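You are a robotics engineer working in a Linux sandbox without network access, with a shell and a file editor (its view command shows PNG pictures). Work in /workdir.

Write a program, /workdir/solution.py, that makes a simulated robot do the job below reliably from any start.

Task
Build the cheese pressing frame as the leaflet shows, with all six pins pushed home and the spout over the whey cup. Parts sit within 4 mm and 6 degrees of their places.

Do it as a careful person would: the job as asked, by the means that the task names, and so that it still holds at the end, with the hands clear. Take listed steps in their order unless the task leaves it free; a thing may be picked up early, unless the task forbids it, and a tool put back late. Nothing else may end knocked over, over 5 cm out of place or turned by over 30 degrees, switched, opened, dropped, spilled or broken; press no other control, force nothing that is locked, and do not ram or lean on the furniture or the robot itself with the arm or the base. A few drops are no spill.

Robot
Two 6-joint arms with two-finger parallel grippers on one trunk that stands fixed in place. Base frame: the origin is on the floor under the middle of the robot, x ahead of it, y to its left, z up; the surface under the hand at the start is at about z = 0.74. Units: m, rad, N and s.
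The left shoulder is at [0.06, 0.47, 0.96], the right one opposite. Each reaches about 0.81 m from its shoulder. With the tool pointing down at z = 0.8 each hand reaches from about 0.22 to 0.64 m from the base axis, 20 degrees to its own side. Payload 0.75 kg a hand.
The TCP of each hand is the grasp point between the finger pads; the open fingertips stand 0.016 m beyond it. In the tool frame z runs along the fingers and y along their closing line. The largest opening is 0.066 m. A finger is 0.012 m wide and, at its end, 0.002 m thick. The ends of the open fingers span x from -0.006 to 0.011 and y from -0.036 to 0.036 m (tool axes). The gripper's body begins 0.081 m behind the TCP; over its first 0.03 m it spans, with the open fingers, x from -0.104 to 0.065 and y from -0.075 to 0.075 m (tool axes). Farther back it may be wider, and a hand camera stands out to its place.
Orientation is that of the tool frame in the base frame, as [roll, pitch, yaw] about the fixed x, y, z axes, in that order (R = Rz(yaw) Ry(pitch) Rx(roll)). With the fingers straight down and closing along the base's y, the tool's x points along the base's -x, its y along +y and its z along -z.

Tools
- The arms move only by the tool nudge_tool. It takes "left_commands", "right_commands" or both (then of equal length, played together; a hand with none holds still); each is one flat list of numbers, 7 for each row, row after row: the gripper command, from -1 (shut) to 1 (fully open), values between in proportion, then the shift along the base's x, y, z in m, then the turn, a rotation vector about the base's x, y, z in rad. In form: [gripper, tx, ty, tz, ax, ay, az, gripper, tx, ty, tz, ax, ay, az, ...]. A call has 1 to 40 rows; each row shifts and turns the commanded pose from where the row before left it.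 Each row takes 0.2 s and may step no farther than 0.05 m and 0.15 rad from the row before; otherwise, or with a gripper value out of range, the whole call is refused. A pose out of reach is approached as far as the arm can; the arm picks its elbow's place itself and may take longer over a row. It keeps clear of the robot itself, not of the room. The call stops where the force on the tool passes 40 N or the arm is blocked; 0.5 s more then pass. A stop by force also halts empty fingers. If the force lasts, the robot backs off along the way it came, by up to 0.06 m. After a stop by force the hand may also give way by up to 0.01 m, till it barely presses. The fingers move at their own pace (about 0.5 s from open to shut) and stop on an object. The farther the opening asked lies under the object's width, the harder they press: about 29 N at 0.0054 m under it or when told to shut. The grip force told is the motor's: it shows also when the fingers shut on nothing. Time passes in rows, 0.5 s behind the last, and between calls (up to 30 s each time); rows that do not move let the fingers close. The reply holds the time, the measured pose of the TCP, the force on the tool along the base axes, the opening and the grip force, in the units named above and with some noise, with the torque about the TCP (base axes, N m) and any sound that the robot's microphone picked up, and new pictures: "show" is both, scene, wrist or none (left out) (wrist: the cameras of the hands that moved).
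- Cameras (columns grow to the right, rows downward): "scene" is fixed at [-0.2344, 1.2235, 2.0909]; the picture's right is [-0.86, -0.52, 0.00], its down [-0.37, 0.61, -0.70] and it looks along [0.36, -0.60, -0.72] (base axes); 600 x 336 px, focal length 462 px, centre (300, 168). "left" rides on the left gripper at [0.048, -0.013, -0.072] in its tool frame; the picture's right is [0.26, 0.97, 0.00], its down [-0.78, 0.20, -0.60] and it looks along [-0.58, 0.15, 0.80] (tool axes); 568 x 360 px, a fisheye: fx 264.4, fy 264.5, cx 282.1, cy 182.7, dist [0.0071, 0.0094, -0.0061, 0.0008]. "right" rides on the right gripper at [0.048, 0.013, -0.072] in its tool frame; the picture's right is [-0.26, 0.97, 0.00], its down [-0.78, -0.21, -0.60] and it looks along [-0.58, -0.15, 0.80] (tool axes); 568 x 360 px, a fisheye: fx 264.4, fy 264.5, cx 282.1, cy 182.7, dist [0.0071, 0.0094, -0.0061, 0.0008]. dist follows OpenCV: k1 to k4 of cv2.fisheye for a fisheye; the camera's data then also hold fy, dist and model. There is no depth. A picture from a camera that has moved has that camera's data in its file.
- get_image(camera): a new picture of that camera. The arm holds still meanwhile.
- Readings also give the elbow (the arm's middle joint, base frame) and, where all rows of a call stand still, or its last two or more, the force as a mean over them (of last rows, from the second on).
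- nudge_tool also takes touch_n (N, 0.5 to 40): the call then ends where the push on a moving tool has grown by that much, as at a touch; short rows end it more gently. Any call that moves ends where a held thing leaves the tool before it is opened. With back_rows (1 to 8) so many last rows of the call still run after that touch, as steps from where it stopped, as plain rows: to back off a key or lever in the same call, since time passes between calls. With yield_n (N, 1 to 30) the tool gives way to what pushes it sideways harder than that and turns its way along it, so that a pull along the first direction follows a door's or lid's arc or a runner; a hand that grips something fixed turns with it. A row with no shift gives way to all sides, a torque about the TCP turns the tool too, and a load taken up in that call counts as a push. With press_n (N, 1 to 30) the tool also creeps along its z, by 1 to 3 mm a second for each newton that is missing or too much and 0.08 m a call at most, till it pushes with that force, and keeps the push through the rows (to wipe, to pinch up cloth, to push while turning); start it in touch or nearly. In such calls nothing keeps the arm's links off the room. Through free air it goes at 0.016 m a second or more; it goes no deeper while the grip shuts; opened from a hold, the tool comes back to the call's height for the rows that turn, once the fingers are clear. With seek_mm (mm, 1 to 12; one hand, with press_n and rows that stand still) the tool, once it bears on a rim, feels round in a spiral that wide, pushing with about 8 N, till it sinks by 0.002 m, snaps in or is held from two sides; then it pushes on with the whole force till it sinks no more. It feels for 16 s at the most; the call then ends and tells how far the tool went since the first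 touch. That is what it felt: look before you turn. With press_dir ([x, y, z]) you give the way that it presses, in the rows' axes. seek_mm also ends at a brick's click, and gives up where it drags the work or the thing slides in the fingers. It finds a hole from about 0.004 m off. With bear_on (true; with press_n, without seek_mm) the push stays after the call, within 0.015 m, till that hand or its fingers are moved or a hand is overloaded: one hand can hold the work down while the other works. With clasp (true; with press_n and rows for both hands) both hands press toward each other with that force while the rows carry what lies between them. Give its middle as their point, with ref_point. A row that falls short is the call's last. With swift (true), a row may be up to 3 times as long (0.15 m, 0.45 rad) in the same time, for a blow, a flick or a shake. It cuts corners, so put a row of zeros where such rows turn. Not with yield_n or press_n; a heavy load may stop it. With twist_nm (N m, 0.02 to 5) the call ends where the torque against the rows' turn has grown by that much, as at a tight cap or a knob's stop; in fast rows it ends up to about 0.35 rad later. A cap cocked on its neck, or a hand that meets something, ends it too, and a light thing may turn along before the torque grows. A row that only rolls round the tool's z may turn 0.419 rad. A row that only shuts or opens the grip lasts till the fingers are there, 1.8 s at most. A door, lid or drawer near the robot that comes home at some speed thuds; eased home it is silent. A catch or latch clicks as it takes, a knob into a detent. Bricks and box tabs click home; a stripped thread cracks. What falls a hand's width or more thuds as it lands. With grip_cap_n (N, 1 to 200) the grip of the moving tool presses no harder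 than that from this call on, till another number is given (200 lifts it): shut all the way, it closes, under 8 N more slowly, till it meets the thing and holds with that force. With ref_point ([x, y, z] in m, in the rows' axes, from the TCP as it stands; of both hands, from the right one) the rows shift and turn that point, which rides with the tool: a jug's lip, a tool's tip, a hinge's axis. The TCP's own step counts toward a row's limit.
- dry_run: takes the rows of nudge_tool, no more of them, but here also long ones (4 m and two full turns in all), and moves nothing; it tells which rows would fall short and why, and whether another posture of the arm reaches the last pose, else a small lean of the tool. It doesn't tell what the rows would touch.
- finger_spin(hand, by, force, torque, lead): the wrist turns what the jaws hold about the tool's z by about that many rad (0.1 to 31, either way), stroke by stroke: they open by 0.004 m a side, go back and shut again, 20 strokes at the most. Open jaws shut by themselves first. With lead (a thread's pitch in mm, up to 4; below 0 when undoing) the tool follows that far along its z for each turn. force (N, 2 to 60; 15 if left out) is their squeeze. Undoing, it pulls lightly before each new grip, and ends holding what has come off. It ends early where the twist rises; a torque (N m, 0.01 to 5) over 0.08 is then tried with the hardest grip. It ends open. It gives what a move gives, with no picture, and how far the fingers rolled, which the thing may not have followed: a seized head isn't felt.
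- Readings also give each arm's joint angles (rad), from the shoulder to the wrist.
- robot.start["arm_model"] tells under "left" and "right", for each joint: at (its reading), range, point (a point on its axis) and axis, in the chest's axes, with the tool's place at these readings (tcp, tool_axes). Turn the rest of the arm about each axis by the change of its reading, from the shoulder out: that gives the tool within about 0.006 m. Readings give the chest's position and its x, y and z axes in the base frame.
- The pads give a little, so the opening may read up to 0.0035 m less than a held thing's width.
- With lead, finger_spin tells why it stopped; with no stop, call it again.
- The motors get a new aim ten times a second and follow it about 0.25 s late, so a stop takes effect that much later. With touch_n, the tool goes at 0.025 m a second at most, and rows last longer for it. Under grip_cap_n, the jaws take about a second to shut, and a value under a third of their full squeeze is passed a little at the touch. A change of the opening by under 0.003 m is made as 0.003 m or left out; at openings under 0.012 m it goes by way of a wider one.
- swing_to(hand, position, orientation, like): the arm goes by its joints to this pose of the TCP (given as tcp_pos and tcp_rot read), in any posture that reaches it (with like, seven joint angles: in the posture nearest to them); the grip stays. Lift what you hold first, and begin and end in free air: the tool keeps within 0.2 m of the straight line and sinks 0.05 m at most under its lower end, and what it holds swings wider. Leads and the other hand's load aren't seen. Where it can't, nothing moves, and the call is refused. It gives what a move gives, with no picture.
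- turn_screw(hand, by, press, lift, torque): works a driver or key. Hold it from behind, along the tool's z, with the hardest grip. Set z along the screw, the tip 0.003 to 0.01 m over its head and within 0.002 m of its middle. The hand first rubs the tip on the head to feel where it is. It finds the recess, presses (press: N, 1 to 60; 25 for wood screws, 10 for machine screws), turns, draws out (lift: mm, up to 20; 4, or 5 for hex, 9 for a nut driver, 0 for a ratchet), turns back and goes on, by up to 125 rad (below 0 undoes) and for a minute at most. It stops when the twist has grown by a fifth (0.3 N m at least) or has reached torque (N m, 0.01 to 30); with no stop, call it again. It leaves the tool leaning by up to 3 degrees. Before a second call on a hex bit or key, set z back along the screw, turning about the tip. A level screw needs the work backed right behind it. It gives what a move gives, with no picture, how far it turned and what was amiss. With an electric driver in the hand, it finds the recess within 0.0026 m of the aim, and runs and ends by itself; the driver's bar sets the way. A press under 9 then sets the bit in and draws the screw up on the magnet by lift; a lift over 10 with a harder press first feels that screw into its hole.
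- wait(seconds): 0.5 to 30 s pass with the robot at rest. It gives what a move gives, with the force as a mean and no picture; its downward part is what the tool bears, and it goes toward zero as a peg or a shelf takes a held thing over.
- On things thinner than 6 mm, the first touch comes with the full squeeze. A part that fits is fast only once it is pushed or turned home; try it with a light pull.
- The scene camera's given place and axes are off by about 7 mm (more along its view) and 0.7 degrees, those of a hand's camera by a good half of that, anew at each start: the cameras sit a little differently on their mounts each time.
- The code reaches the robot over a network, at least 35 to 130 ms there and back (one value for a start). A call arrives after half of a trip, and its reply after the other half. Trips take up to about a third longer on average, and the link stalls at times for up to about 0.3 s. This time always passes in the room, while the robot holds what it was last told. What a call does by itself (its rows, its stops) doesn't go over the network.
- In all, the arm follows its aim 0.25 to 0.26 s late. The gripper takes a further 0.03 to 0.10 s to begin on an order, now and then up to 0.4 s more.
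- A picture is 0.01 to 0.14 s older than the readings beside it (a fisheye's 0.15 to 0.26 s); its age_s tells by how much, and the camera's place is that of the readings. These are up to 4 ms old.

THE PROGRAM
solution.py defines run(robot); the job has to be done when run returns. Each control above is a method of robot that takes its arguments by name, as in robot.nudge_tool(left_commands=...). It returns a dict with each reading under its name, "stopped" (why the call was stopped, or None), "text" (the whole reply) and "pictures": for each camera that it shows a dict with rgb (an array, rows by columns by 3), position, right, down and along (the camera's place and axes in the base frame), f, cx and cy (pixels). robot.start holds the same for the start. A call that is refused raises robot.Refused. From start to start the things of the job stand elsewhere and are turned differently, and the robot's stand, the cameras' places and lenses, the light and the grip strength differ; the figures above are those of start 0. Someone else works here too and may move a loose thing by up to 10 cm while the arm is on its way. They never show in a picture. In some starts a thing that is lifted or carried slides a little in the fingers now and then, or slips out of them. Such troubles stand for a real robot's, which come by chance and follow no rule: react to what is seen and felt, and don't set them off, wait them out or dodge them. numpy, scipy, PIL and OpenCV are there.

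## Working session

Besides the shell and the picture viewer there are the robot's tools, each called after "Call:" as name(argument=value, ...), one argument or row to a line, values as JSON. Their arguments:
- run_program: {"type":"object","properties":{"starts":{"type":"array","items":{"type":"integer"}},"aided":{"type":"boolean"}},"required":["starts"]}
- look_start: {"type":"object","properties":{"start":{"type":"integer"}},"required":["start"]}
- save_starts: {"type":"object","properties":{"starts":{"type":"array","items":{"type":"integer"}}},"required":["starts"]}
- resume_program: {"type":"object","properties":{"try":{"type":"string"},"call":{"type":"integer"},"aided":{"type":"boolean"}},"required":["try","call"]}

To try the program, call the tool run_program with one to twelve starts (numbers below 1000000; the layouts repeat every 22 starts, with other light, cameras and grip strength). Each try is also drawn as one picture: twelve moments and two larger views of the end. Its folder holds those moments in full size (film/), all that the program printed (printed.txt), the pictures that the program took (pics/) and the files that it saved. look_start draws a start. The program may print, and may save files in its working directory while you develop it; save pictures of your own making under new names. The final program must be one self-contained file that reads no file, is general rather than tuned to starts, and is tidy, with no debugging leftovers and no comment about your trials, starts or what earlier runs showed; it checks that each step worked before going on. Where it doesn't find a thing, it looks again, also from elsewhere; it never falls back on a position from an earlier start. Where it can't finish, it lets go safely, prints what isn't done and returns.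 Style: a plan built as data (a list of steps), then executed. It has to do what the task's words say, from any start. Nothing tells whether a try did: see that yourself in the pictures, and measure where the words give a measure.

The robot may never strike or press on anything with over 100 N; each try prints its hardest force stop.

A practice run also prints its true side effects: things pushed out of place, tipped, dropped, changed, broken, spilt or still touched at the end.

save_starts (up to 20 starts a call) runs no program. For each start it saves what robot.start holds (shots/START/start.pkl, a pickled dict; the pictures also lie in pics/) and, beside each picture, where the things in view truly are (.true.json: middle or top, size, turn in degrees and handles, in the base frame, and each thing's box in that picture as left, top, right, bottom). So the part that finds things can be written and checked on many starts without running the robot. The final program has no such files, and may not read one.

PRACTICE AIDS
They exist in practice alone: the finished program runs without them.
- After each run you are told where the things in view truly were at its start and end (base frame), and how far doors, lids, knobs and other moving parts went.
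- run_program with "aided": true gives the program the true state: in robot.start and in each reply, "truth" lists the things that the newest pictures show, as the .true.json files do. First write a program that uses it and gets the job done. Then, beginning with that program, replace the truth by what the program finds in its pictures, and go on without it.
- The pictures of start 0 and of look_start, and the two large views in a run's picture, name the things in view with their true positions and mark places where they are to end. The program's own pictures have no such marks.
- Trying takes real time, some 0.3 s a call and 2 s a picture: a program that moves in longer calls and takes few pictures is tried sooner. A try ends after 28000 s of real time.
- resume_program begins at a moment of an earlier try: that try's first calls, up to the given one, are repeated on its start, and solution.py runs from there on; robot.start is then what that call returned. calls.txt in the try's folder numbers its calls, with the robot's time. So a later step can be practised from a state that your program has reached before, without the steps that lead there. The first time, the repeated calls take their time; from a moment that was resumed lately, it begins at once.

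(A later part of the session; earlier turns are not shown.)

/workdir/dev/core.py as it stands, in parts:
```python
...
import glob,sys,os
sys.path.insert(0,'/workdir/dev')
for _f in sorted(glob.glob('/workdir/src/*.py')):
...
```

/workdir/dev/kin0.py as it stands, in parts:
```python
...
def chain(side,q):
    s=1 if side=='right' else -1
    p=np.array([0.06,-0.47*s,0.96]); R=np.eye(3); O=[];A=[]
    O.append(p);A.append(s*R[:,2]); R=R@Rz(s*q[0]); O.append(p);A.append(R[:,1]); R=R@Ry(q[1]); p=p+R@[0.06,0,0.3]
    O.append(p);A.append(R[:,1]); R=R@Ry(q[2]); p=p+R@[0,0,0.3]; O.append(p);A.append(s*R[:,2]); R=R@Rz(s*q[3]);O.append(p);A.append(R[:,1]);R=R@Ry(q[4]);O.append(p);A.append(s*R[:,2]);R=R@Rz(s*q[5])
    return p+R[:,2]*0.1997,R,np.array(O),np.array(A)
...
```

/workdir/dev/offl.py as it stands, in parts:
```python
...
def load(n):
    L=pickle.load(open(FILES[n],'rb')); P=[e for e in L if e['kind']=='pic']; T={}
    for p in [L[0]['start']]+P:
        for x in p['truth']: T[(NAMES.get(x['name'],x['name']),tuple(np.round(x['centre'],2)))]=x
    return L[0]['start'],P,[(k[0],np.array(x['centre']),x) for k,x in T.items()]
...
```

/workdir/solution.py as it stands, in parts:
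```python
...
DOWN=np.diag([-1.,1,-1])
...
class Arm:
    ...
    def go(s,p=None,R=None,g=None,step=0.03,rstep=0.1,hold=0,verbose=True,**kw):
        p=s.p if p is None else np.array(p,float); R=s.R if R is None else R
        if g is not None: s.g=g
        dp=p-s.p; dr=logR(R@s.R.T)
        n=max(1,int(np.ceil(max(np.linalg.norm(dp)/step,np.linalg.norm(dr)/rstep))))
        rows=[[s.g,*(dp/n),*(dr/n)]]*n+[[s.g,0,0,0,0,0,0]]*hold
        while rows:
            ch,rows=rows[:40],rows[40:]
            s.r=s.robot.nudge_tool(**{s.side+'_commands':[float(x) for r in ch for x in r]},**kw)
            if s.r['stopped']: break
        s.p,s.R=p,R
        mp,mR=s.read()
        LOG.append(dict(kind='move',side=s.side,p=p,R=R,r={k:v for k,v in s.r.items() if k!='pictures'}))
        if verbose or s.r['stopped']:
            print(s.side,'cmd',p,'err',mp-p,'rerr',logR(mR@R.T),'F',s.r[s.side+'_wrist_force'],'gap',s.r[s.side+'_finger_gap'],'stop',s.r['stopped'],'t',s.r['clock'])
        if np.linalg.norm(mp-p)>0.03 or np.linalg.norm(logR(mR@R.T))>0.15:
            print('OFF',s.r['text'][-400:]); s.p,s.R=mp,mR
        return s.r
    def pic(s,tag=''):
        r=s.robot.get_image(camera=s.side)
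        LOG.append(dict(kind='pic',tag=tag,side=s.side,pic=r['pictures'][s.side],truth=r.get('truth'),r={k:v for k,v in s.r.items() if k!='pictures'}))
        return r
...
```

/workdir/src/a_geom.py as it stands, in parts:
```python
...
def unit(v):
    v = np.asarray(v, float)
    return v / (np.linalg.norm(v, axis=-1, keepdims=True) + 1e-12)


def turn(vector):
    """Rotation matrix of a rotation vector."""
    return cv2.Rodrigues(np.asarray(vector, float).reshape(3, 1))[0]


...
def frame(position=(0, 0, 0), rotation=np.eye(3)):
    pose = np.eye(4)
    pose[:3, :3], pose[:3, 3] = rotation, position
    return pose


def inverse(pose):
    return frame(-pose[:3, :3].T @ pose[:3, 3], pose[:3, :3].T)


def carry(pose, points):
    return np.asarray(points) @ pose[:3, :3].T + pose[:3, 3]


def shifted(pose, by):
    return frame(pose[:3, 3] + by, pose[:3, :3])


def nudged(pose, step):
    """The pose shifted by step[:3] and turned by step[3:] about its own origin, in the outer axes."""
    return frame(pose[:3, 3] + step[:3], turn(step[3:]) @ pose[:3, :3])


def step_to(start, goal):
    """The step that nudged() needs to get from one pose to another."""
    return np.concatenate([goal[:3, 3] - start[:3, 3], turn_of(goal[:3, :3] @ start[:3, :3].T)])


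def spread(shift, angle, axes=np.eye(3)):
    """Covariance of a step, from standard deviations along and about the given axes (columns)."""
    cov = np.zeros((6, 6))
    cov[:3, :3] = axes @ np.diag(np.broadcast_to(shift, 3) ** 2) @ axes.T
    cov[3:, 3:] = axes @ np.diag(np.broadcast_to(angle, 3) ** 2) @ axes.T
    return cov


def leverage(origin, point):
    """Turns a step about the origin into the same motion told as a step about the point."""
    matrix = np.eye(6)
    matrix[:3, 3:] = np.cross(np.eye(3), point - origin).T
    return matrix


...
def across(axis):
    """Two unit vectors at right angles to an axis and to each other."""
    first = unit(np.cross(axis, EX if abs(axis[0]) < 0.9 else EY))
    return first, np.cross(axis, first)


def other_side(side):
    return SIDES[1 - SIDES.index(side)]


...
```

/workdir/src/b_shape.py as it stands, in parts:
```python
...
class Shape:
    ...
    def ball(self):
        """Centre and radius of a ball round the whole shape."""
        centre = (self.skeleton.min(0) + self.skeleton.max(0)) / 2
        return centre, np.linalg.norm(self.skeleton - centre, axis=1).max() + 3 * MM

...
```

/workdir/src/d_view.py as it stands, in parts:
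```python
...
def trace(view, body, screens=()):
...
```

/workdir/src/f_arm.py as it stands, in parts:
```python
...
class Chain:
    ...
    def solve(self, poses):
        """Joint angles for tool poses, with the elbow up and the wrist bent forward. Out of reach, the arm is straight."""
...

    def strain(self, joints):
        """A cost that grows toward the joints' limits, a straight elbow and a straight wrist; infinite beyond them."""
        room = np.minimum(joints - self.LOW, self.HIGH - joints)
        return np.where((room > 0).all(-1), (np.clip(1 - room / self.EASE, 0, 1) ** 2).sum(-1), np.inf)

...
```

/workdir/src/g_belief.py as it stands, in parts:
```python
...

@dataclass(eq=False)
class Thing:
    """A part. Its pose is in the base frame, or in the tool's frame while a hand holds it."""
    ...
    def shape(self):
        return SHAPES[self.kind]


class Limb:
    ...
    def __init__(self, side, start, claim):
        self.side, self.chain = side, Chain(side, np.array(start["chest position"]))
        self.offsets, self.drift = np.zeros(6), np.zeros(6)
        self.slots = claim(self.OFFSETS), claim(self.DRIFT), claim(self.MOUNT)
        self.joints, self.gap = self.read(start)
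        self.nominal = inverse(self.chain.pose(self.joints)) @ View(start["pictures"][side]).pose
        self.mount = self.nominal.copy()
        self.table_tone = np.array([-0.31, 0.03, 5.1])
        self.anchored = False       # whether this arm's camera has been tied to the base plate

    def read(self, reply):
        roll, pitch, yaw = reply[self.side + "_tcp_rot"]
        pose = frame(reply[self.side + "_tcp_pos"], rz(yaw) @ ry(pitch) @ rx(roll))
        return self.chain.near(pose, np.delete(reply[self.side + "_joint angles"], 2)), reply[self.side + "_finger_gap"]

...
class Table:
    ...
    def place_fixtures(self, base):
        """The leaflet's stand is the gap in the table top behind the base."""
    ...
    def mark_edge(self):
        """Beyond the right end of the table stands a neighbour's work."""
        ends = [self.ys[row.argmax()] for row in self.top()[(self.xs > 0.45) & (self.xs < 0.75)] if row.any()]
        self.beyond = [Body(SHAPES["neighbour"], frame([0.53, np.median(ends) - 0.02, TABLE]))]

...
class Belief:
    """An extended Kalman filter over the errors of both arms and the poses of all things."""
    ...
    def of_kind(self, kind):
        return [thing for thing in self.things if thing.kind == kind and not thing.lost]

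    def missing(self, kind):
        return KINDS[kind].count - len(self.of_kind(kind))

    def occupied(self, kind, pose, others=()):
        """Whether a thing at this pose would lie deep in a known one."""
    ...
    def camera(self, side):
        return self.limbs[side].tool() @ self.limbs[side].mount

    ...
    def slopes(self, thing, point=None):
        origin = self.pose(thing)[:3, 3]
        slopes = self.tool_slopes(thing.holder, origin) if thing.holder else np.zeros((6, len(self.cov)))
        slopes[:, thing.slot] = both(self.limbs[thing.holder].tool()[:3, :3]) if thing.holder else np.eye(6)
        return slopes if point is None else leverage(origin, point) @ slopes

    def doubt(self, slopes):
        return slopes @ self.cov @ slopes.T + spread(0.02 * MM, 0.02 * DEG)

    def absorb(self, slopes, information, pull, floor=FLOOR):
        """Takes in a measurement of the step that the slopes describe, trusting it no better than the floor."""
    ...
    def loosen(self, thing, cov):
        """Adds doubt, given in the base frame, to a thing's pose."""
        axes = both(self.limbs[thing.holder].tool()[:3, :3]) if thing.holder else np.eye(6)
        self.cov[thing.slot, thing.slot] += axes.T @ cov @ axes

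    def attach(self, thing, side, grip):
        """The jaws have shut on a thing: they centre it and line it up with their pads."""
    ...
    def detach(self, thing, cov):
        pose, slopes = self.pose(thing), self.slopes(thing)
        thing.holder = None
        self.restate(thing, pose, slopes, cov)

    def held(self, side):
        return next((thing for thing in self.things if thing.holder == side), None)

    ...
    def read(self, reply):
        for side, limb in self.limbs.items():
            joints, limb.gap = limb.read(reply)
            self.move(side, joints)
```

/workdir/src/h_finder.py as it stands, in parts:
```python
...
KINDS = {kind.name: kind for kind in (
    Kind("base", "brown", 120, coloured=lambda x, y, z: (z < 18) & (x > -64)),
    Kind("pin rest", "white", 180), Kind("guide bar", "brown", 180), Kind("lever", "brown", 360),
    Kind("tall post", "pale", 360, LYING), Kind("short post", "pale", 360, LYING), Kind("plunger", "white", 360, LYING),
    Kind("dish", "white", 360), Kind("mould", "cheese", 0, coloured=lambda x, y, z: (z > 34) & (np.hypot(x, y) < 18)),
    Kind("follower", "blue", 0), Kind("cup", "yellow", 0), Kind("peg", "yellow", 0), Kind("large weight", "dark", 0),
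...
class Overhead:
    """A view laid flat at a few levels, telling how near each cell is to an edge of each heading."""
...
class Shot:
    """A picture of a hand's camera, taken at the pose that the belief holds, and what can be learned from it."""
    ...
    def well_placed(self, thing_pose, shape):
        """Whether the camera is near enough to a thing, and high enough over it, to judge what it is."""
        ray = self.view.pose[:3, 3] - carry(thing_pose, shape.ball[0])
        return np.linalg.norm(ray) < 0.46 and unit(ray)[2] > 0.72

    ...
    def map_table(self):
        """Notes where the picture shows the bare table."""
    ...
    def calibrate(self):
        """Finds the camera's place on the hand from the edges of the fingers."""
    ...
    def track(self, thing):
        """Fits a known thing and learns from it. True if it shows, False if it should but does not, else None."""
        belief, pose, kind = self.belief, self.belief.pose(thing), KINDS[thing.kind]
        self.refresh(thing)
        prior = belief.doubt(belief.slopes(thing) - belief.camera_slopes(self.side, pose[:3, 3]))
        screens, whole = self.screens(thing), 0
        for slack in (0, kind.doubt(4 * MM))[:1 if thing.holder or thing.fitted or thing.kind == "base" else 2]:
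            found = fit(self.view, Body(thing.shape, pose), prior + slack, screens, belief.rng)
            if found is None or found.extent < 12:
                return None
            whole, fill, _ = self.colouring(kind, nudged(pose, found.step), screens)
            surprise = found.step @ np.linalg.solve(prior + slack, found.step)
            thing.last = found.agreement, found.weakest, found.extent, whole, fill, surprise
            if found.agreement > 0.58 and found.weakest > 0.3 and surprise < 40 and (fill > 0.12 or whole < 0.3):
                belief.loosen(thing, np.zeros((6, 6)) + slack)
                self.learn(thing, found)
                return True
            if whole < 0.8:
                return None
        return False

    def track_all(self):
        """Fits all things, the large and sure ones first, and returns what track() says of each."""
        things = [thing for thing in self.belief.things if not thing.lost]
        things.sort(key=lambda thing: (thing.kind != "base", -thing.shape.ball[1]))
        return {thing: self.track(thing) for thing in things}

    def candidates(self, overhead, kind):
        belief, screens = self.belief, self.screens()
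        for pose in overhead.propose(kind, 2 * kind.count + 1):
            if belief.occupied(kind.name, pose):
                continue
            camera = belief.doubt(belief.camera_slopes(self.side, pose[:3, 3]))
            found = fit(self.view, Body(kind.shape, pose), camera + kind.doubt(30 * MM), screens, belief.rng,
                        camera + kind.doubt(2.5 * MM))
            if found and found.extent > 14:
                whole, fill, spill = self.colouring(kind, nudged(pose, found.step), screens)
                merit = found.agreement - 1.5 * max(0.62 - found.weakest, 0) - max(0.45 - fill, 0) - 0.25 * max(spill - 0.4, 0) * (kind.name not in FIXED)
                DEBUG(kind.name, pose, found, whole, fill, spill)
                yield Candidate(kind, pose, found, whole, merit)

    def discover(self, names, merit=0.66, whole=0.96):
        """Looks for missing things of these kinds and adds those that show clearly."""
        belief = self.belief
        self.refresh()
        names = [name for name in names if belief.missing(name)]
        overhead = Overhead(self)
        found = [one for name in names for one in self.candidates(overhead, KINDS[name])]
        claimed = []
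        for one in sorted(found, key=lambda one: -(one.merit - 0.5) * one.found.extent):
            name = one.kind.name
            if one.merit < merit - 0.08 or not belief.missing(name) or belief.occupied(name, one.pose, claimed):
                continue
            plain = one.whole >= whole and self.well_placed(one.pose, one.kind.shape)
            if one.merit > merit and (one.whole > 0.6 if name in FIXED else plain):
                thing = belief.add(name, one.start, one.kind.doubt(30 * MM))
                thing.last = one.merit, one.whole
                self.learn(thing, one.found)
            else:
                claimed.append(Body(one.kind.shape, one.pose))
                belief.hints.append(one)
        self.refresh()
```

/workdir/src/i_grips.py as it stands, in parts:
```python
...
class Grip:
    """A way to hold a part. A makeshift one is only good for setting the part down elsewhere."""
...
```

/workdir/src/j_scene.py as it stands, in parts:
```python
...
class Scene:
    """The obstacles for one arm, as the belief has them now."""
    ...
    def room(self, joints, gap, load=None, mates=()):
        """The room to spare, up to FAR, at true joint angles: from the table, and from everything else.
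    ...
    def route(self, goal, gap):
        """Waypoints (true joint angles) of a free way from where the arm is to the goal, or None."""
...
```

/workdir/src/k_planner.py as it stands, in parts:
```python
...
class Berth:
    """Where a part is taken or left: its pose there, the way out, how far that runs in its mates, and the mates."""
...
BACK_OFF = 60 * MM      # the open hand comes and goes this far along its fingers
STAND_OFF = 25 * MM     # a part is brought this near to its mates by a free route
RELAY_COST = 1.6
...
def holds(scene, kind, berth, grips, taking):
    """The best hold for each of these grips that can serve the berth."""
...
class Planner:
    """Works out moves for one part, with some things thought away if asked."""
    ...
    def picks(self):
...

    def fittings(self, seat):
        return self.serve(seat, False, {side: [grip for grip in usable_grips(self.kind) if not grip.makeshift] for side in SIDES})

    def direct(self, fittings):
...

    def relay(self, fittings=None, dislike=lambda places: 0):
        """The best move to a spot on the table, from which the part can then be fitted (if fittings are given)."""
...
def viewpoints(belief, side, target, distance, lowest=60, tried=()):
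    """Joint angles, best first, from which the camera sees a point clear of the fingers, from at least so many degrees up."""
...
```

```bash
cd /workdir && cat > src/l_motion.py <<'E'


# ---------------------------------------------------------------- moving a hand

class Setback(Exception):
    """Something has not gone as planned. The belief tells where things stand, and the step is planned anew."""


def backed(tool, by):
    return shifted(tool, -by * tool[:3, 2])


class Hand:
    """Moves one arm to true poses. Each joint trails its aim by some play, which the rows make up for."""

    PLAY = np.array([3.3, 12.5, 8.0, 3.5, 4.5, 4.0]) * 1e-3
    STICK = 1.2e-3
    SUBSETS = np.array(list(itertools.product((0, 1), repeat=6)), bool)[1:]

    def __init__(self, robot, belief, side):
        self.robot, self.belief, self.side, self.limb = robot, belief, side, belief.limbs[side]
        self.aim, self.opening, self.parked = self.limb.joints.copy(), MAX_GAP, False

    def call(self, rows, **options):
        """Sends rows of steps, and takes in the readings."""
        order = 2 * self.opening / MAX_GAP - 1
        commands = [float(value) for row in rows for value in (order, *row)]
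        reply = self.robot.nudge_tool(**{self.side + "_commands": commands}, **options)
        self.belief.read(reply)
        self.parked = False
        if reply["stopped"]:
            self.aim = self.limb.joints.copy()
        return reply

    def follow(self, path, bearing=False):
        """Runs through rows of joint readings. Unless the hand bears on something, no joint is left under strain."""
        limb, rows = self.limb, []
        at, pose = limb.joints, limb.chain.pose(self.aim)
        for joints in path:
            moving = np.abs(joints - at) > 0.4e-3
            self.aim = np.where(moving, joints + np.sign(joints - at) * self.PLAY, self.aim)
            at, last, pose = np.where(moving, joints, at), pose, limb.chain.pose(self.aim)
            step = step_to(last, pose)
            count = int(max(np.linalg.norm(step[:3]) / 0.048, np.linalg.norm(step[3:]) / 0.145)) + 1
            rows += [step / count] * count
        rows += [np.zeros(6)] * 2
        for first in range(0, len(rows), 40):
            stopped = self.call(rows[first:first + 40])["stopped"]
            if stopped:
                raise Setback(f"the {self.side} arm was stopped: {stopped}")
        if not bearing:
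            self.aim = limb.joints + np.clip(self.aim - limb.joints, -self.PLAY - self.STICK, self.PLAY + self.STICK)

    def joints_for(self, tools):
        """The readings at which the tool would be at these true poses."""
        limb = self.limb
        return limb.joints + limb.chain.solve(tools) - limb.chain.solve(limb.tool())

    def travel(self, goal):
        """Goes to true joint angles by a free route."""
        limb = self.limb
        corners = Scene(self.belief, self.side).route(goal, limb.gap)
        if corners is None:
            raise Setback(f"the {self.side} arm has no free route")
        path = []
        for start, end in zip(corners, corners[1:]):
            span = np.linalg.norm((end - start) * (0.55, 0.55, 0.45, 0.2, 0.25, 0.2))
            shares = np.linspace(0, 1, int(span / 0.026) + 3)[1:, None]
            shares = 0.5 * shares + 0.25 * (1 - np.cos(np.pi * shares))
            path += [*(start + shares * (end - start)), end]
        self.follow(np.array(path) - limb.offsets)

    def travel_to(self, tool):
        self.travel(self.limb.chain.solve(tool)[0])

    def glide(self, goal, stride=5 * MM, bearing=False):
        """Goes straight to a true pose."""
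        start = self.limb.tool()
        step = step_to(start, goal)
        count = int(max(np.linalg.norm(step[:3]), 0.2 * np.linalg.norm(step[3:])) / stride) + 1
        path = self.joints_for(np.array([nudged(start, step * share) for share in np.arange(1, count + 1) / count]))
        if not np.isfinite(self.limb.chain.strain(path, 0.025)).all():
            raise Setback(f"the {self.side} arm cannot reach")
        self.follow([self.limb.joints + np.clip(path[0] - self.limb.joints, -0.5e-3, 0.5e-3), *path], bearing)

    def settle(self, goal, point, tolerance, tries=5):
        """Corrects the pose till its miss at a point is within a tolerance (a covariance), using the joints that help most."""
        limb, weights = self.limb, np.linalg.cholesky(np.linalg.inv(tolerance)).T
        for attempt in range(tries + 1):
            tool = limb.tool()
            scale = weights @ leverage(tool[:3, 3], point)
            miss = scale @ step_to(tool, goal)
            if miss @ miss < 1 or attempt == tries:
                return np.linalg.norm(miss)
            jacobian, plans = scale @ limb.chain.jacobian(limb.joints + limb.offsets), []
            for used in self.SUBSETS:
                columns = jacobian * used
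                change = np.linalg.solve(columns.T @ columns + 300 * np.eye(6), columns.T @ miss)
                slack = np.abs(np.sign(change) * self.PLAY - (self.aim - limb.joints))
                noise = np.hypot(0.5 * self.STICK, 0.1 * slack) * np.linalg.norm(columns, axis=0)
                plans.append((((miss - columns @ change) ** 2).sum() + noise @ noise, change))
            self.follow([limb.joints + min(plans, key=lambda plan: plan[0])[1]])

    def jaws(self, opening, **options):
        self.opening = opening
        self.call([np.zeros(6)] * 3, **options)

    def park(self):
        if not self.parked:
            self.travel_to(frame([0.28, -0.5 * self.limb.chain.sign, 1.02], DOWN))
            self.parked = True
E
cat > src/m_plan.py <<'E'


# ---------------------------------------------------------------- the leaflet's steps

@dataclass
class Mouth:
    """An opening of a mate and the point of the part that goes into it, each in its own frame, and how deep (all in mm)."""
    mate: str
    at: tuple
    tip: tuple
    depth: float


@dataclass
class Step:
    """Fits a kind of part, from then on known by its name, into one or two mouths (the outer one first)."""
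    name: str
    kind: str
    mouths: tuple
    way: tuple = (0, 0, 1)


def seat_step(kind, *mouths):
    return Step(kind, kind, mouths)


def pin_step(name, mate, hole):
    return Step(name, "pin", (Mouth(mate, hole, (40, 0, 0), 40),), (-1, 0, 0))


FOOT = (0, 0, 0)
PLAN = [
    seat_step("short post", Mouth("base", (0, -85, 54.8), FOOT, 36.4)),
    seat_step("tall post", Mouth("base", (0, 85, 54.8), FOOT, 36.4)),
    pin_step("right socket pin", "base", (-16.5, -85, 40)),
    pin_step("left socket pin", "base", (-16.5, 85, 40)),
    seat_step("cup", Mouth("base", (-96.7, 0, 6.5), FOOT, 5.5)),
    seat_step("dish", Mouth("base", (0, 0, 24), FOOT, 5.6)),
    seat_step("mould", Mouth("dish", (0, 0, 8.2), FOOT, 4.2)),
    seat_step("follower", Mouth("mould", (0, 0, 59.9), FOOT, 18)),
    seat_step("guide bar", Mouth("tall post", (0, 0, 194.6), (0, 85, 0.2), 79.8), Mouth("short post", (0, 0, 154.8), (0, -85, 0.2), 40)),
    pin_step("right bar pin", "short post", (-10.6, 0, 142.2)),
    pin_step("left bar pin", "tall post", (-10.6, 0, 142.2)),
    seat_step("plunger", Mouth("guide bar", (0, 0, 17.6), FOOT, 56.3)),
    seat_step("lever", Mouth("plunger", (0, 0, 118.8), FOOT, 25.6), Mouth("tall post", (0, 0, 194.6), (0, 85, 0), 24.8)),
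    pin_step("pivot pin", "tall post", (-10.6, 0, 180.6)),
    pin_step("plunger pin", "plunger", (-9.7, 0, 104)),
    seat_step("peg", Mouth("lever", (0, -150.2, 20.6), FOOT, 15.2)),
    seat_step("large weight", Mouth("peg", (0, 0, 80.5), FOOT, 61.5)),
    seat_step("middling weight", Mouth("peg", (0, 0, 80.5), FOOT, 45.5)),
    seat_step("small weight", Mouth("peg", (0, 0, 80.5), FOOT, 29.5)),
]


def seat_of(step, poses, mates=()):
    """The berth of a step's part, given the poses of the parts before it by name."""
    rotation = poses[step.mouths[0].mate if len(step.mouths) == 1 else "base"][:3, :3]
    way = np.array(step.way, float)
    ends = np.array([carry(poses[mouth.mate], (mouth.at - way * mouth.depth) * MM) for mouth in step.mouths])
    tips = np.array([mouth.tip for mouth in step.mouths]) * MM
    if len(ends) > 1:
        rotation = turn(np.cross(unit(rotation @ (tips[1] - tips[0])), unit(ends[1] - ends[0]))) @ rotation
    return Berth(frame(ends.mean(0) - rotation @ tips.mean(0), rotation), rotation @ way, step.mouths[0].depth * MM, mates)
E
cat > src/n_workshop.py <<'E'


# ---------------------------------------------------------------- looking round

class Hopeless(Exception):
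    """The job cannot be finished."""


class Lookout:
    """Takes pictures and keeps the belief up with them."""

    BASE_GUESSES = [(0.42, 0.1), (0.42, -0.03), (0.42, 0.22), (0.54, 0.1), (0.33, 0.1), (0.5, -0.15), (0.5, 0.3)]
    SWEEP = {"left": [(0.6, 0.17), (0.64, 0.42), (0.48, 0.56), (0.3, 0.52), (0.4, 0.34), (0.27, 0.17)],
             "right": [(0.58, -0.1), (0.66, -0.33), (0.52, -0.48), (0.3, -0.46), (0.42, -0.27), (0.28, -0.13)]}

    def __init__(self, robot):
        self.robot, self.belief = robot, Belief(robot.start)
        self.hands = {side: Hand(robot, self.belief, side) for side in SIDES}

    def use(self, side):
        """This hand, with the other one out of its way unless that holds something."""
        if not self.belief.held(other_side(side)):
            self.hands[other_side(side)].park()
        return self.hands[side]

    def look(self, side, lax=False):
        """Takes a picture, and returns for each known thing whether it showed (None if it was out of sight)."""
        belief, limb = self.belief, self.belief.limbs[side]
        shot = Shot(belief, side, self.robot.get_image(camera=side)["pictures"][side])
        if limb.anchors < 3 and limb.gap > 0.9 * MAX_GAP:
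            shot.calibrate()
        if limb.anchors < 2:
            bases = belief.of_kind("base")
            shot.discover(["base"], 0.5)
            limb.anchors += bool(shot.track(bases[0]) if bases else belief.of_kind("base"))
            if limb.anchors < 2:
                return {}
        limb.anchors += 1
        seen = shot.track_all()
        for thing, shown in seen.items():
            if shown is False and not (thing.fitted or thing.holder or thing.kind in FIXED) and shot.well_placed(thing.pose, thing.shape):
                thing.lost = True
        shot.map_table()
        shot.discover(KINDS, *((0.58, 0.7) if lax else ()))
        belief.lay_pins()
        return seen

    def inspect(self, side, target, distance, lowest=60, tried=None, lax=False):
        """Looks at a point, from a new direction if eyes that were tried are listed. Returns None if it cannot."""
        hand = self.use(side)
        for joints in viewpoints(self.belief, side, target, distance, lowest, tried or ()):
            try:
                hand.travel(joints)
            except Setback:
                continue
            if hand.opening < MAX_GAP and not self.belief.held(side):
                hand.jaws(MAX_GAP)
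            if tried is not None:
                tried.append(self.belief.camera(side)[:3, 3])
            return self.look(side, lax)
        return None

    def nearer(self, point):
        """The side whose arm is free and nearer to a point."""
        return min(SIDES, key=lambda side: np.linalg.norm(self.belief.limbs[side].chain.shoulder - point) + bool(self.belief.held(side)))

    def survey(self):
        """Ties each arm to the base plate, and sweeps the table with it."""
        belief = self.belief
        for side in SIDES:
            tried = []
            for guess in self.BASE_GUESSES:
                bases = belief.of_kind("base")
                self.inspect(side, carry(bases[0].pose, [-0.02, 0, 0.02]) if bases else np.array([*guess, TABLE]), 0.36, 65, tried)
                if belief.limbs[side].anchors >= 2:
                    break
            else:
                raise Hopeless("the base plate is not to be seen")
            for place in self.SWEEP[side]:
                self.inspect(side, np.array([*place, TABLE]), 0.34, 68)
        belief.table.mark_edge()
        self.follow_hints()
        for kind in KINDS:
            self.find(kind)

    def follow_hints(self, lax=False):
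        """Looks closer at what earlier pictures seemed to show of the missing things."""
        belief, tried = self.belief, []
        for _ in range(10):
            belief.hints = [hint for hint in belief.hints if belief.missing(hint.kind.name) and not belief.occupied(hint.kind.name, hint.pose)]
            if not belief.hints:
                return
            hint = max(belief.hints, key=lambda hint: hint.merit)
            belief.hints.remove(hint)
            centre, radius = carry(hint.pose, hint.kind.shape.ball[0]), hint.kind.shape.ball[1]
            self.inspect(self.nearer(centre), centre, 0.2 + radius, 65, tried, lax)

    def find(self, kind):
        """Searches for the missing things of a kind: round where they were, then all over the table. Tells if it has all."""
        belief, tried = self.belief, []
        places = [thing.pose[:2, 3] + shift for shift in ((0, 0), (0.07, 0), (-0.07, 0), (0, 0.08), (0, -0.08))
                  for thing in belief.things if thing.kind == kind and thing.lost]
        places += [place + belief.rng.uniform(-0.06, 0.06, 2) for _ in range(2) for side in SIDES for place in self.SWEEP[side]]
        for count, place in enumerate(places):
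            if not belief.missing(kind):
                break
            target = np.array([*place, TABLE])
            self.inspect(self.nearer(target), target, 0.3, 68, tried, count > 12)
            self.follow_hints(count > 12)
        return not belief.missing(kind)


# ---------------------------------------------------------------- handling parts

class Workshop(Lookout):
    """The skills that take a part, set it down and fit it."""

    SQUEEZE = {"cup": 14}

    def __init__(self, robot):
        super().__init__(robot)
        self.parts = {}

    def seat(self, step):
        return seat_of(step, {name: self.belief.pose(thing) for name, thing in self.parts.items()}, tuple(self.parts.values()))

    def sight(self, side, thing):
        """Looks at a loose thing, which has to be about where it was thought to be."""
        before = thing.pose
        self.belief.loosen(thing, spread([0.7 * MM, 0.7 * MM, 0.2 * MM], [0.2 * DEG, 0.2 * DEG, 1 * DEG]))
        shown = self.look(side).get(thing)
        moved = np.linalg.norm(carry(thing.pose, thing.shape.sections) - carry(before, thing.shape.sections), axis=1).max()
        if shown is False or moved > 8 * MM:
            raise Setback(f"the {thing.kind} is not where it was")
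        return shown

    def check_grip(self, thing):
        """Makes sure that the jaws still hold the thing."""
        gap = self.belief.limbs[thing.holder].gap
        if not thing.grip.width - 4.5 * MM < gap < thing.grip.width + (7 if thing.grip.makeshift else 3) * MM:
            raise Setback(f"the jaws stand at {gap / MM:.1f} mm on the {thing.kind}")

    def take(self, thing, pick):
        belief, hand, grip = self.belief, self.use(pick.side), pick.grip

        def grasp():
            return thing.pose @ pick.symmetry @ grip.tool

        hand.travel_to(backed(grasp(), BACK_OFF))
        roomy = Scene(belief, hand.side).room(hand.limb.joints + hand.limb.offsets, MAX_GAP)[1] > 3 * MM
        if roomy and hand.opening < MAX_GAP:
            hand.jaws(MAX_GAP)
        shown = self.sight(hand.side, thing)
        hand.jaws(pick.gap)
        hand.glide(backed(grasp(), 22 * MM))
        if not (self.sight(hand.side, thing) or shown):
            thing.lost = True
            raise Setback(f"the {thing.kind} does not show")
        for back, loose in ((10 * MM, 1.0), (0, 0.8)):
            goal = backed(grasp(), back)
            hand.glide(goal)
            miss = hand.settle(goal, carry(goal, grip.pad), spread(np.array([1.2, loose, 1.2 * loose]) * MM, 1.2 * DEG, goal[:3, :3]), 3)
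        hand.jaws(0.0, grip_cap_n=self.SQUEEZE.get(thing.kind, 200))
        hand.jaws(0.0)
        thing.pose = thing.pose @ pick.symmetry
        belief.attach(thing, hand.side, grip)
        self.check_grip(thing)
        hand.glide(shifted(hand.limb.tool(), STAND_OFF * EZ))
        self.check_grip(thing)
        self.watch(thing)

    def watch(self, thing, slip=1.0):
        """Looks how a part sits in the fingers now."""
        axes = self.belief.limbs[thing.holder].tool()[:3, :3]
        back = leverage(carry(self.belief.limbs[thing.holder].tool(), thing.grip.pad), self.belief.pose(thing)[:3, 3])
        self.belief.loosen(thing, back @ spread(np.array([1, 0.15, 1]) * slip * MM, np.array([0.3, 2, 0.3]) * slip * DEG, axes) @ back.T)
        return self.look(thing.holder).get(thing)

    def tool_for(self, thing, pose):
        return pose @ inverse(thing.pose)

    def bring(self, thing, berth):
        """Carries a held part to where it stands off from a berth. Returns the hold."""
        hand = self.use(thing.holder)
        grip = replace(thing.grip, tool=inverse(thing.pose))
        hold = holds(Scene(self.belief, hand.side, alone=True), thing.kind, berth, [grip], False).get(grip)
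        if hold is None:
            raise Setback(f"the {thing.kind} cannot be placed as it is held")
        thing.pose = thing.pose @ inverse(hold.symmetry)
        hand.travel_to(self.tool_for(thing, shifted(berth.pose, (berth.depth + STAND_OFF) * berth.way)))
        self.check_grip(thing)
        self.watch(thing, 2.0)
        return hold

    def let_go(self, thing, gap, cov):
        hand = self.hands[thing.holder]
        self.belief.detach(thing, cov)
        hand.jaws(gap)
        hand.glide(backed(hand.limb.tool(), BACK_OFF))
        return hand

    def put(self, thing, spot):
        """Sets a held part down on the table."""
        hand = self.hands[thing.holder]
        hold = self.bring(thing, spot)
        goal = self.tool_for(thing, shifted(spot.pose, 5 * MM * EZ))
        hand.glide(goal)
        hand.settle(goal, spot.pose[:3, 3], spread(np.array([3, 3, 1]) * MM, np.array([0.7, 0.7, 3]) * DEG), 3)
        hand.glide(shifted(hand.limb.tool(), (spot.pose[2, 3] - self.belief.pose(thing)[2, 3] - 1.5 * MM) * EZ), 2 * MM, True)
        self.let_go(thing, hold.gap, KINDS[thing.kind].doubt(2 * MM) + spread(1 * MM, 1 * DEG))
        self.look(hand.side)

    def miss(self, thing, step, mouth):
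        """How far a part's tip is from the axis of a mouth, and how far it stands out from its seat."""
        seat, tip = self.seat(step), np.array(mouth.tip) * MM
        offset = carry(self.belief.pose(thing), tip) - carry(seat.pose, tip)
        return np.linalg.norm(np.cross(offset, seat.way)), offset @ seat.way

    def line_up(self, thing, step, mouth, height, tries=5):
        hand, seat = self.hands[thing.holder], self.seat(step)
        pose = shifted(seat.pose, height * seat.way)
        goal, axes = self.tool_for(thing, pose), np.column_stack([*across(seat.way), seat.way])
        if np.linalg.norm(step_to(hand.limb.tool(), goal)[:3]) > 2.5 * MM:
            hand.glide(goal, 3 * MM)
        spin = 5 if len(GRIPS[thing.kind][1]) > 2 else 0.8
        tolerance = spread(np.array([0.35, 0.35, 1.5]) * MM, np.array([0.6, 0.6, spin]) * DEG, axes)
        return hand.settle(goal, carry(pose, np.array(mouth.tip) * MM), tolerance, tries)

    def push(self, thing, step, mouth, height):
        """Moves the part along its way, and returns by how much it falls short."""
        seat = self.seat(step)
        self.hands[thing.holder].glide(self.tool_for(thing, shifted(seat.pose, height * seat.way)), 2.5 * MM, True)
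        return self.miss(thing, step, mouth)[1] - height

    def fit(self, thing, step):
        belief, hand = self.belief, self.hands[thing.holder]
        hold = self.bring(thing, self.seat(step))
        for mouth in step.mouths:
            depth = mouth.depth * MM
            if self.miss(thing, step, mouth)[1] > depth + 12 * MM:
                self.line_up(thing, step, mouth, depth + 10 * MM, 1)
            for attempt in range(5):
                self.line_up(thing, step, mouth, depth + 4 * MM, 2)
                self.watch(thing, 0.5)
                self.line_up(thing, step, mouth, depth + 2 * MM)
                if self.push(thing, step, mouth, depth - 7 * MM) < 4 * MM or depth < 8 * MM:
                    break
            else:
                raise Setback(f"the {thing.kind} does not go in")
        while (height := self.miss(thing, step, mouth)[1]) > 1.5 * MM:
            if self.push(thing, step, mouth, height - 14 * MM if height > 10 * MM else -5 * MM) > 12 * MM or height < 10 * MM:
                break
        self.watch(thing, 0.5)
        self.push(thing, step, mouth, max(self.miss(thing, step, mouth)[1], 0))
        self.let_go(thing, hold.gap, spread(1.5 * MM, 1.5 * DEG))
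        thing.fitted = True
        self.parts[step.name] = thing
        self.look(hand.side)
        print(step.name, np.round(np.array(self.miss(thing, step, mouth)) / MM, 1))

    def next_move(self, step):
        belief, seat = self.belief, self.seat(step)
        planners = [Planner(belief, thing) for thing in belief.of_kind(step.kind) if not thing.fitted]
        fittings = planners[0].fittings(seat)
        move = min((planner.direct(fittings) for planner in planners), key=lambda move: move.cost)
        if move.cost > RELAY_COST + 0.8:
            planner = min(planners, key=lambda planner: planner.ease())
            move = min(move, planner.relay(fittings), key=lambda move: move.cost)
        if move.pick is None:
            raise Hopeless(f"there is no way to bring the {step.kind}")
        return move

    def do(self, step):
        while step.name not in self.parts:
            move = self.next_move(step)
            self.take(move.thing, move.pick)
            if move.spot:
                self.put(move.thing, move.spot)
            else:
                self.fit(move.thing, step)

    def prepare(self):
        self.survey()
        self.parts["base"] = self.belief.of_kind("base")[0]


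def run(robot):
    shop = Workshop(robot)
    shop.prepare()
    for step in PLAN:
        shop.do(step)
E
python - <<'E'
import os; os.chdir('/workdir')
p='src/g_belief.py'; s=open(p).read()
s=s.replace("        self.anchored = False       # whether this arm's camera has been tied to the base plate\n","        self.anchors = 0        # the pictures that have tied this arm's camera to the base plate\n")
s=s.replace('''    def held(self, side):
''','''    def lay_pins(self):
        """A pin's roll does not show, so it is taken to lie level; and no pin lies in the table."""
        for pin in self.of_kind("pin"):
            if not pin.holder and abs(pin.pose[2, 0]) < 0.9:
                beside = unit(np.cross(EZ, pin.pose[:3, 0]))
                pin.pose = frame(pin.pose[:3, 3], np.column_stack([pin.pose[:3, 0], beside, np.cross(pin.pose[:3, 0], beside)]))
                points = carry(pin.pose, pin.shape.skeleton)
                lowest = points[np.argmin(points[:, 2])]
                if lowest[2] < TABLE - 0.3 * MM:
                    information = np.diag([0, 0, 1 / (0.5 * MM) ** 2, 0, 0, 0])
                    self.absorb(self.slopes(pin, lowest), information, information[2] * (TABLE - lowest[2]))

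    def held(self, side):
''')
open(p,'w').write(s)
p='src/f_arm.py'; s=open(p).read()
s=s.replace("def strain(self, joints):","def strain(self, joints, margin=0.0):").replace("room = np.minimum(joints - self.LOW, self.HIGH - joints)","room = np.minimum(joints - self.LOW, self.HIGH - joints) + margin * self.EASE / self.EASE[1]")
open(p,'w').write(s)
p='src/k_planner.py'; s=open(p).read()
s=s.replace('''    def fittings(self, seat):''','''    def ease(self):
        """The cost of the easiest pick."""
        return min((grip.cost + hold.cost for picks in self.picks.values() for grip, hold in picks.items()), default=np.inf)

    def fittings(self, seat):''')
open(p,'w').write(s)
p='src/h_finder.py'; s=open(p).read()
s=s.replace("                DEBUG(kind.name, pose, found, whole, fill, spill)\n","").replace("                thing.last = one.merit, one.whole\n","").replace("            thing.last = found.agreement, found.weakest, found.extent, whole, fill, surprise\n","")
s=s.replace("@dataclass\nclass Candidate","@dataclass(eq=False)\nclass Candidate")
s=s.replace('''        overhead = Overhead(self)
''','''        overhead = Overhead(self) if names else None
''')
open(p,'w').write(s)
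E
cat > dev/tail.py <<'E'


# ======== development wrapper
import pickle, time, zlib, base64, traceback, io, copy
np.set_printoptions(precision=2, suppress=True, linewidth=200)
LOG = []; CK = {}; STATE = dict(calls=0, depth=0, rt=0.0, pics=0)
def say(*a): LOG.append(dict(kind='say', call=STATE['calls'], text=' ' * STATE['depth'] + ' '.join(map(str, a))))
class Spy:
    def __init__(s, robot): s.robot = robot; s.start = robot.start; s.Refused = robot.Refused
    def __getattr__(s, name):
        f = getattr(s.robot, name)
        def g(**kw):
            t = time.time(); r = f(**kw); STATE['rt'] += time.time() - t; STATE['calls'] += 1
            e = dict(kind=name, call=STATE['calls'], kw=kw, r={k: v for k, v in r.items() if k not in ('pictures',) and (k != 'text' or r.get('stopped') or len(kw) > 1)})
            if name == 'get_image':
                p = dict(r['pictures'][kw['camera']]); p['rgb'] = cv2.imencode('.png', np.ascontiguousarray(p['rgb']))[1]; e['pic'] = p; STATE['pics'] += 1
            LOG.append(e); return r
        return g
def pack(shop):
    b = shop.belief
    d = dict(cov=b.cov, limbs={s: {k: v for k, v in vars(l).items() if k != 'chain'} for s, l in b.limbs.items()},
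             things=[{**vars(t), 'grip': t.grip and vars(t.grip)} for t in b.things], seen=np.packbits(b.table.seen), bare=np.packbits(b.table.bare),
             hands={s: {k: v for k, v in vars(h).items() if k not in ('robot', 'belief', 'limb')} for s, h in shop.hands.items()},
             parts={k: b.things.index(t) for k, t in shop.parts.items()}, calls=STATE['calls'])
    return zlib.compress(pickle.dumps(d))
def unpack(shop, blob):
    d = pickle.loads(zlib.decompress(blob)); b = shop.belief; b.cov = d['cov']
    for s in SIDES: vars(b.limbs[s]).update(d['limbs'][s]); vars(shop.hands[s]).update(d['hands'][s])
    b.things = []
    for t in d['things']:
        x = Thing(t['kind'], t['pose'], t['slot']); vars(x).update(t); x.grip = t['grip'] and Grip(**t['grip']); b.things.append(x)
    for k in ('seen', 'bare'): setattr(b.table, k, np.unpackbits(d[k])[:b.table.seen.size].reshape(b.table.seen.shape).astype(bool))
    if b.of_kind('base'): b.table.place_fixtures(b.of_kind('base')[0].pose[:3, 3]); b.table.mark_edge()
    shop.parts = {k: b.things[i] for k, i in d['parts'].items()}; STATE['calls'] = d['calls']
def brief(x):
    if isinstance(x, (Thing, Step)): return x.kind
    if isinstance(x, Mouth): return '@' + x.mate
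    if isinstance(x, Hold): return f'{x.side} c{x.cost:.1f}+{x.grip.cost:.1f} w{x.grip.width*1e3:.0f} gap{x.gap*1e3:.0f} z{x.grip.tool[:3,2]} x{x.grip.tool[:3,0]} at{x.grip.tool[:3,3]*1e3}' + ' MK' * x.grip.makeshift
    if isinstance(x, Berth): return str(x.pose[:3, 3] * 100)
    if isinstance(x, Move): return f'move {x.thing.kind} {x.cost:.1f}' + (' via ' + brief(x.spot) if x.spot else '')
    if isinstance(x, dict): return ' '.join(t.kind.replace(' ', '')[:6] + '-' * (not v) for t, v in x.items() if v is not None)
    if isinstance(x, (float, np.floating)): return f'{x*1e3:.1f}m' if abs(x) < 0.1 else f'{x:.2f}'
    if isinstance(x, np.ndarray): return str(x * 100) if x.shape == (3,) else ''
    if isinstance(x, (list, tuple)): return '(' + ' '.join(map(brief, x)) + ')' if isinstance(x, tuple) else ''
    return str(x)
def traced(cls, name, extra=None, pre=False):
    f = getattr(cls, name)
    def g(self, *a, **k):
        head = name + ' ' + ' '.join(map(brief, a))
        if pre: say(head); head = '/' + name
        STATE['depth'] += 1
        try: r = f(self, *a, **k)
        except Exception as e:
            STATE['depth'] -= 1; say(head, '!!', repr(e)[:150]); raise
        STATE['depth'] -= 1
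        if not pre or r is not None: say(head, '->', brief(r), extra(self, *a) if extra else '')
        return r
    setattr(cls, name, g)
_look = Lookout.look
def look(self, side, *a, **k):
    b = self.belief; n = [t for t in b.things if not t.lost]; before = pack(self) if KEEP_LOOKS else None; held = b.held(side); h0 = held and held.pose; t0 = b.limbs[side].tool()
    r = _look(self, side, *a, **k)
    LOG.append(dict(kind='snap', call=STATE['calls'], side=side, before=before, camera=b.camera(side), tools={s: (l.tool(), l.gap) for s, l in b.limbs.items()},
                    things=[(t.kind, b.pose(t), r.get(t), t.holder) for t in b.things if not t.lost]))
    say('look', side[0], brief(r), *['NEW ' + t.kind for t in b.things if not t.lost and t not in n], *['LOST ' + t.kind for t in n if t.lost],
        'dtool', step_to(t0, b.limbs[side].tool())[:3] * 1e3, *(['dheld', step_to(h0, held.pose) * [1e3, 1e3, 1e3, 57, 57, 57]] if held else []))
    return r
Lookout.look = look
_follow = Hand.follow
def follow(self, path, *a, **k):
    e = dict(kind='follow', side=self.side, q0=self.limb.joints.copy(), aim0=self.aim.copy(), goal=np.array(path[-1]), n=len(path), bearing=bool(a and a[0]))
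    _follow(self, path, *a, **k); e.update(q1=self.limb.joints.copy(), aim1=self.aim.copy(), call=STATE['calls']); LOG.append(e)
Hand.follow = follow
def force(self, thing, *a):
    r = next(e for e in LOG[::-1] if e['kind'] == 'nudge_tool')['r']; s = thing.holder
    return f"F{r.get(s + '_mean force', r[s + '_wrist_force'])} miss{np.array(self.miss(thing, *a[:2])) * 1e3}"
for _n in ('take', 'put', 'fit', 'bring', 'let_go', 'find', 'survey'): traced(Workshop, _n, pre=True)
for _n in ('next_move',): traced(Workshop, _n)
for _n in ('line_up', 'push'): traced(Workshop, _n, force)
traced(Hand, 'jaws', lambda s, *a: f'{s.limb.gap*1e3:.1f}')
traced(Hand, 'settle')
_do = Workshop.do
def do(self, step):
    CK[STATE['calls']] = pack(self); say('==== STEP', step.name, 'call', STATE['calls'])
    return _do(self, step)
Workshop.do = do
def run(robot):
    t0 = time.time(); spy = Spy(robot)
    if RESUME:
        pictures = dict(robot.start.get('pictures') or {})
        for s in SIDES: pictures[s] = dict(rgb=np.zeros((8, 8, 3)), f=1, cx=0, cy=0, position=[0, 0, 0], right=EX, down=EY, along=EZ)
        spy.start = {**START, 'pictures': pictures}
    LOG.append(dict(kind='start', start={k: v for k, v in spy.start.items() if k != 'pictures'}))
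    shop = Workshop(spy)
    try:
        if RESUME: unpack(shop, base64.b64decode(RESUME))
        else: shop.prepare()
        for step in PLAN:
            if step.name not in shop.parts: shop.do(step)
            if step.name == UNTIL: break
    except Exception:
        print(traceback.format_exc()[-500:])
    CK[STATE['calls']] = pack(shop)
    print(f"calls {STATE['calls']} pics {STATE['pics']} real {time.time() - t0:.0f} s, in calls {STATE['rt']:.0f} s; checkpoints {list(CK)}")
    pickle.dump(dict(log=LOG, ck=CK), open('log.pkl', 'wb'))
    open('trace.txt', 'w').write(''.join(f"{e['call']} {e['text']}\n" for e in LOG if e['kind'] == 'say'))
E
cat > dev/build.py <<'E'
# usage: build.py final | build.py [until=NAME] [resume=RUN:CALL]
import sys,glob,pickle,base64,os
os.chdir('/workdir')
src=''.join(open(f).read() for f in sorted(glob.glob('src/*.py')))
o=dict(a.split('=') for a in sys.argv[1:] if '=' in a)
if 'final' not in sys.argv:
    blob=start=None
    if 'resume' in o:
        r,c=o['resume'].split(':'); d=pickle.load(open(glob.glob(f'runs/{r}*/log.pkl')[0],'rb')); blob=base64.b64encode(d['ck'][int(c)]).decode()
        start={k:(v if not hasattr(v,'tolist') else v.tolist()) for k,v in d['log'][0]['start'].items() if k.startswith(('left_','right_','chest'))}
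    src+=f"\nRESUME={blob!r}\nSTART={start!r}\nUNTIL={o.get('until')!r}\nKEEP_LOOKS={o.get('keep','1')=='1'}\n"+open('dev/tail.py').read()
    if 'extra' in o: src+=open(o['extra']).read()
open('solution.py','w').write(src); compile(src,'solution.py','exec')
E
cp solution.py dev/survey_solution.py; python dev/build.py until="short post" && python -c "import solution"
```

```text
(no output)
```

Call:
run_program(
  starts=[33],
)

```text
start 33: the program ran to its end; ended at 192 s after 79 calls; force stops 0; side effects: none; picture: runs/012_start33/film.png
truly, at the start (base frame, m): tall post middle [0.583, 0.375, 0.753], turned 78.0 degrees; short post middle [0.522, 0.37, 0.753], turned 90.0 degrees; spouted dish middle [0.561, -0.198, 0.754], turned 6.0 degrees; baby cheese mould middle [0.681, -0.279, 0.77], turned 107.0 degrees; blue follower middle [0.376, -0.14, 0.755], turned -164.0 degrees; guide bar middle [0.451, 0.373, 0.749], turned -88.0 degrees; forked plunger middle [0.315, 0.296, 0.75], turned -127.0 degrees; press lever middle [0.557, 0.125, 0.751], turned -67.0 degrees; weight peg middle [0.447, -0.447, 0.78], turned -175.0 degrees; knobbed pin middle [0.424, 0.178, 0.748], turned -96.0 degrees; knobbed pin middle [0.274, 0.023, 0.748], turned -134.0 degrees; knobbed pin middle [0.343, -0.018, 0.748], turned -149.0 degrees; knobbed pin middle [0.26, -0.405, 0.75], turned 32.0 degrees; knobbed pin middle [0.267, -0.343, 0.756], turned -104.0 degrees; knobbed pin middle [0.389, -0.362, 0.748], turned -123.0 degrees; large iron weight middle [0.497, -0.327, 0.748], turned -112.0 degrees
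truly, at the end (base frame, m): tall post middle [0.583, 0.375, 0.753], turned 78.0 degrees; short post middle [0.43, -0.035, 0.837], turned 91.0 degrees; spouted dish middle [0.561, -0.198, 0.754], turned 6.0 degrees; baby cheese mould middle [0.681, -0.279, 0.77], turned 107.0 degrees; blue follower middle [0.376, -0.14, 0.755], turned -164.0 degrees; guide bar middle [0.451, 0.373, 0.749], turned -88.0 degrees; forked plunger middle [0.315, 0.296, 0.75], turned -127.0 degrees; press lever middle [0.557, 0.125, 0.751], turned -67.0 degrees; weight peg middle [0.447, -0.447, 0.78], turned -175.0 degrees; knobbed pin middle [0.424, 0.178, 0.748], turned -96.0 degrees; knobbed pin middle [0.274, 0.023, 0.748], turned -134.0 degrees; knobbed pin middle [0.343, -0.018, 0.748], turned -149.0 degrees; knobbed pin middle [0.26, -0.405, 0.75], turned 32.0 degrees; knobbed pin middle [0.267, -0.343, 0.756], turned -104.0 degrees; knobbed pin middle [0.389, -0.362, 0.748], turned -123.0 degrees; large iron weight middle [0.497, -0.327, 0.748], turned -112.0 degrees
short post [1.9 1.8]
calls 79 pics 25 real 247 s, in calls 221 s; checkpoints [41, 79]
```

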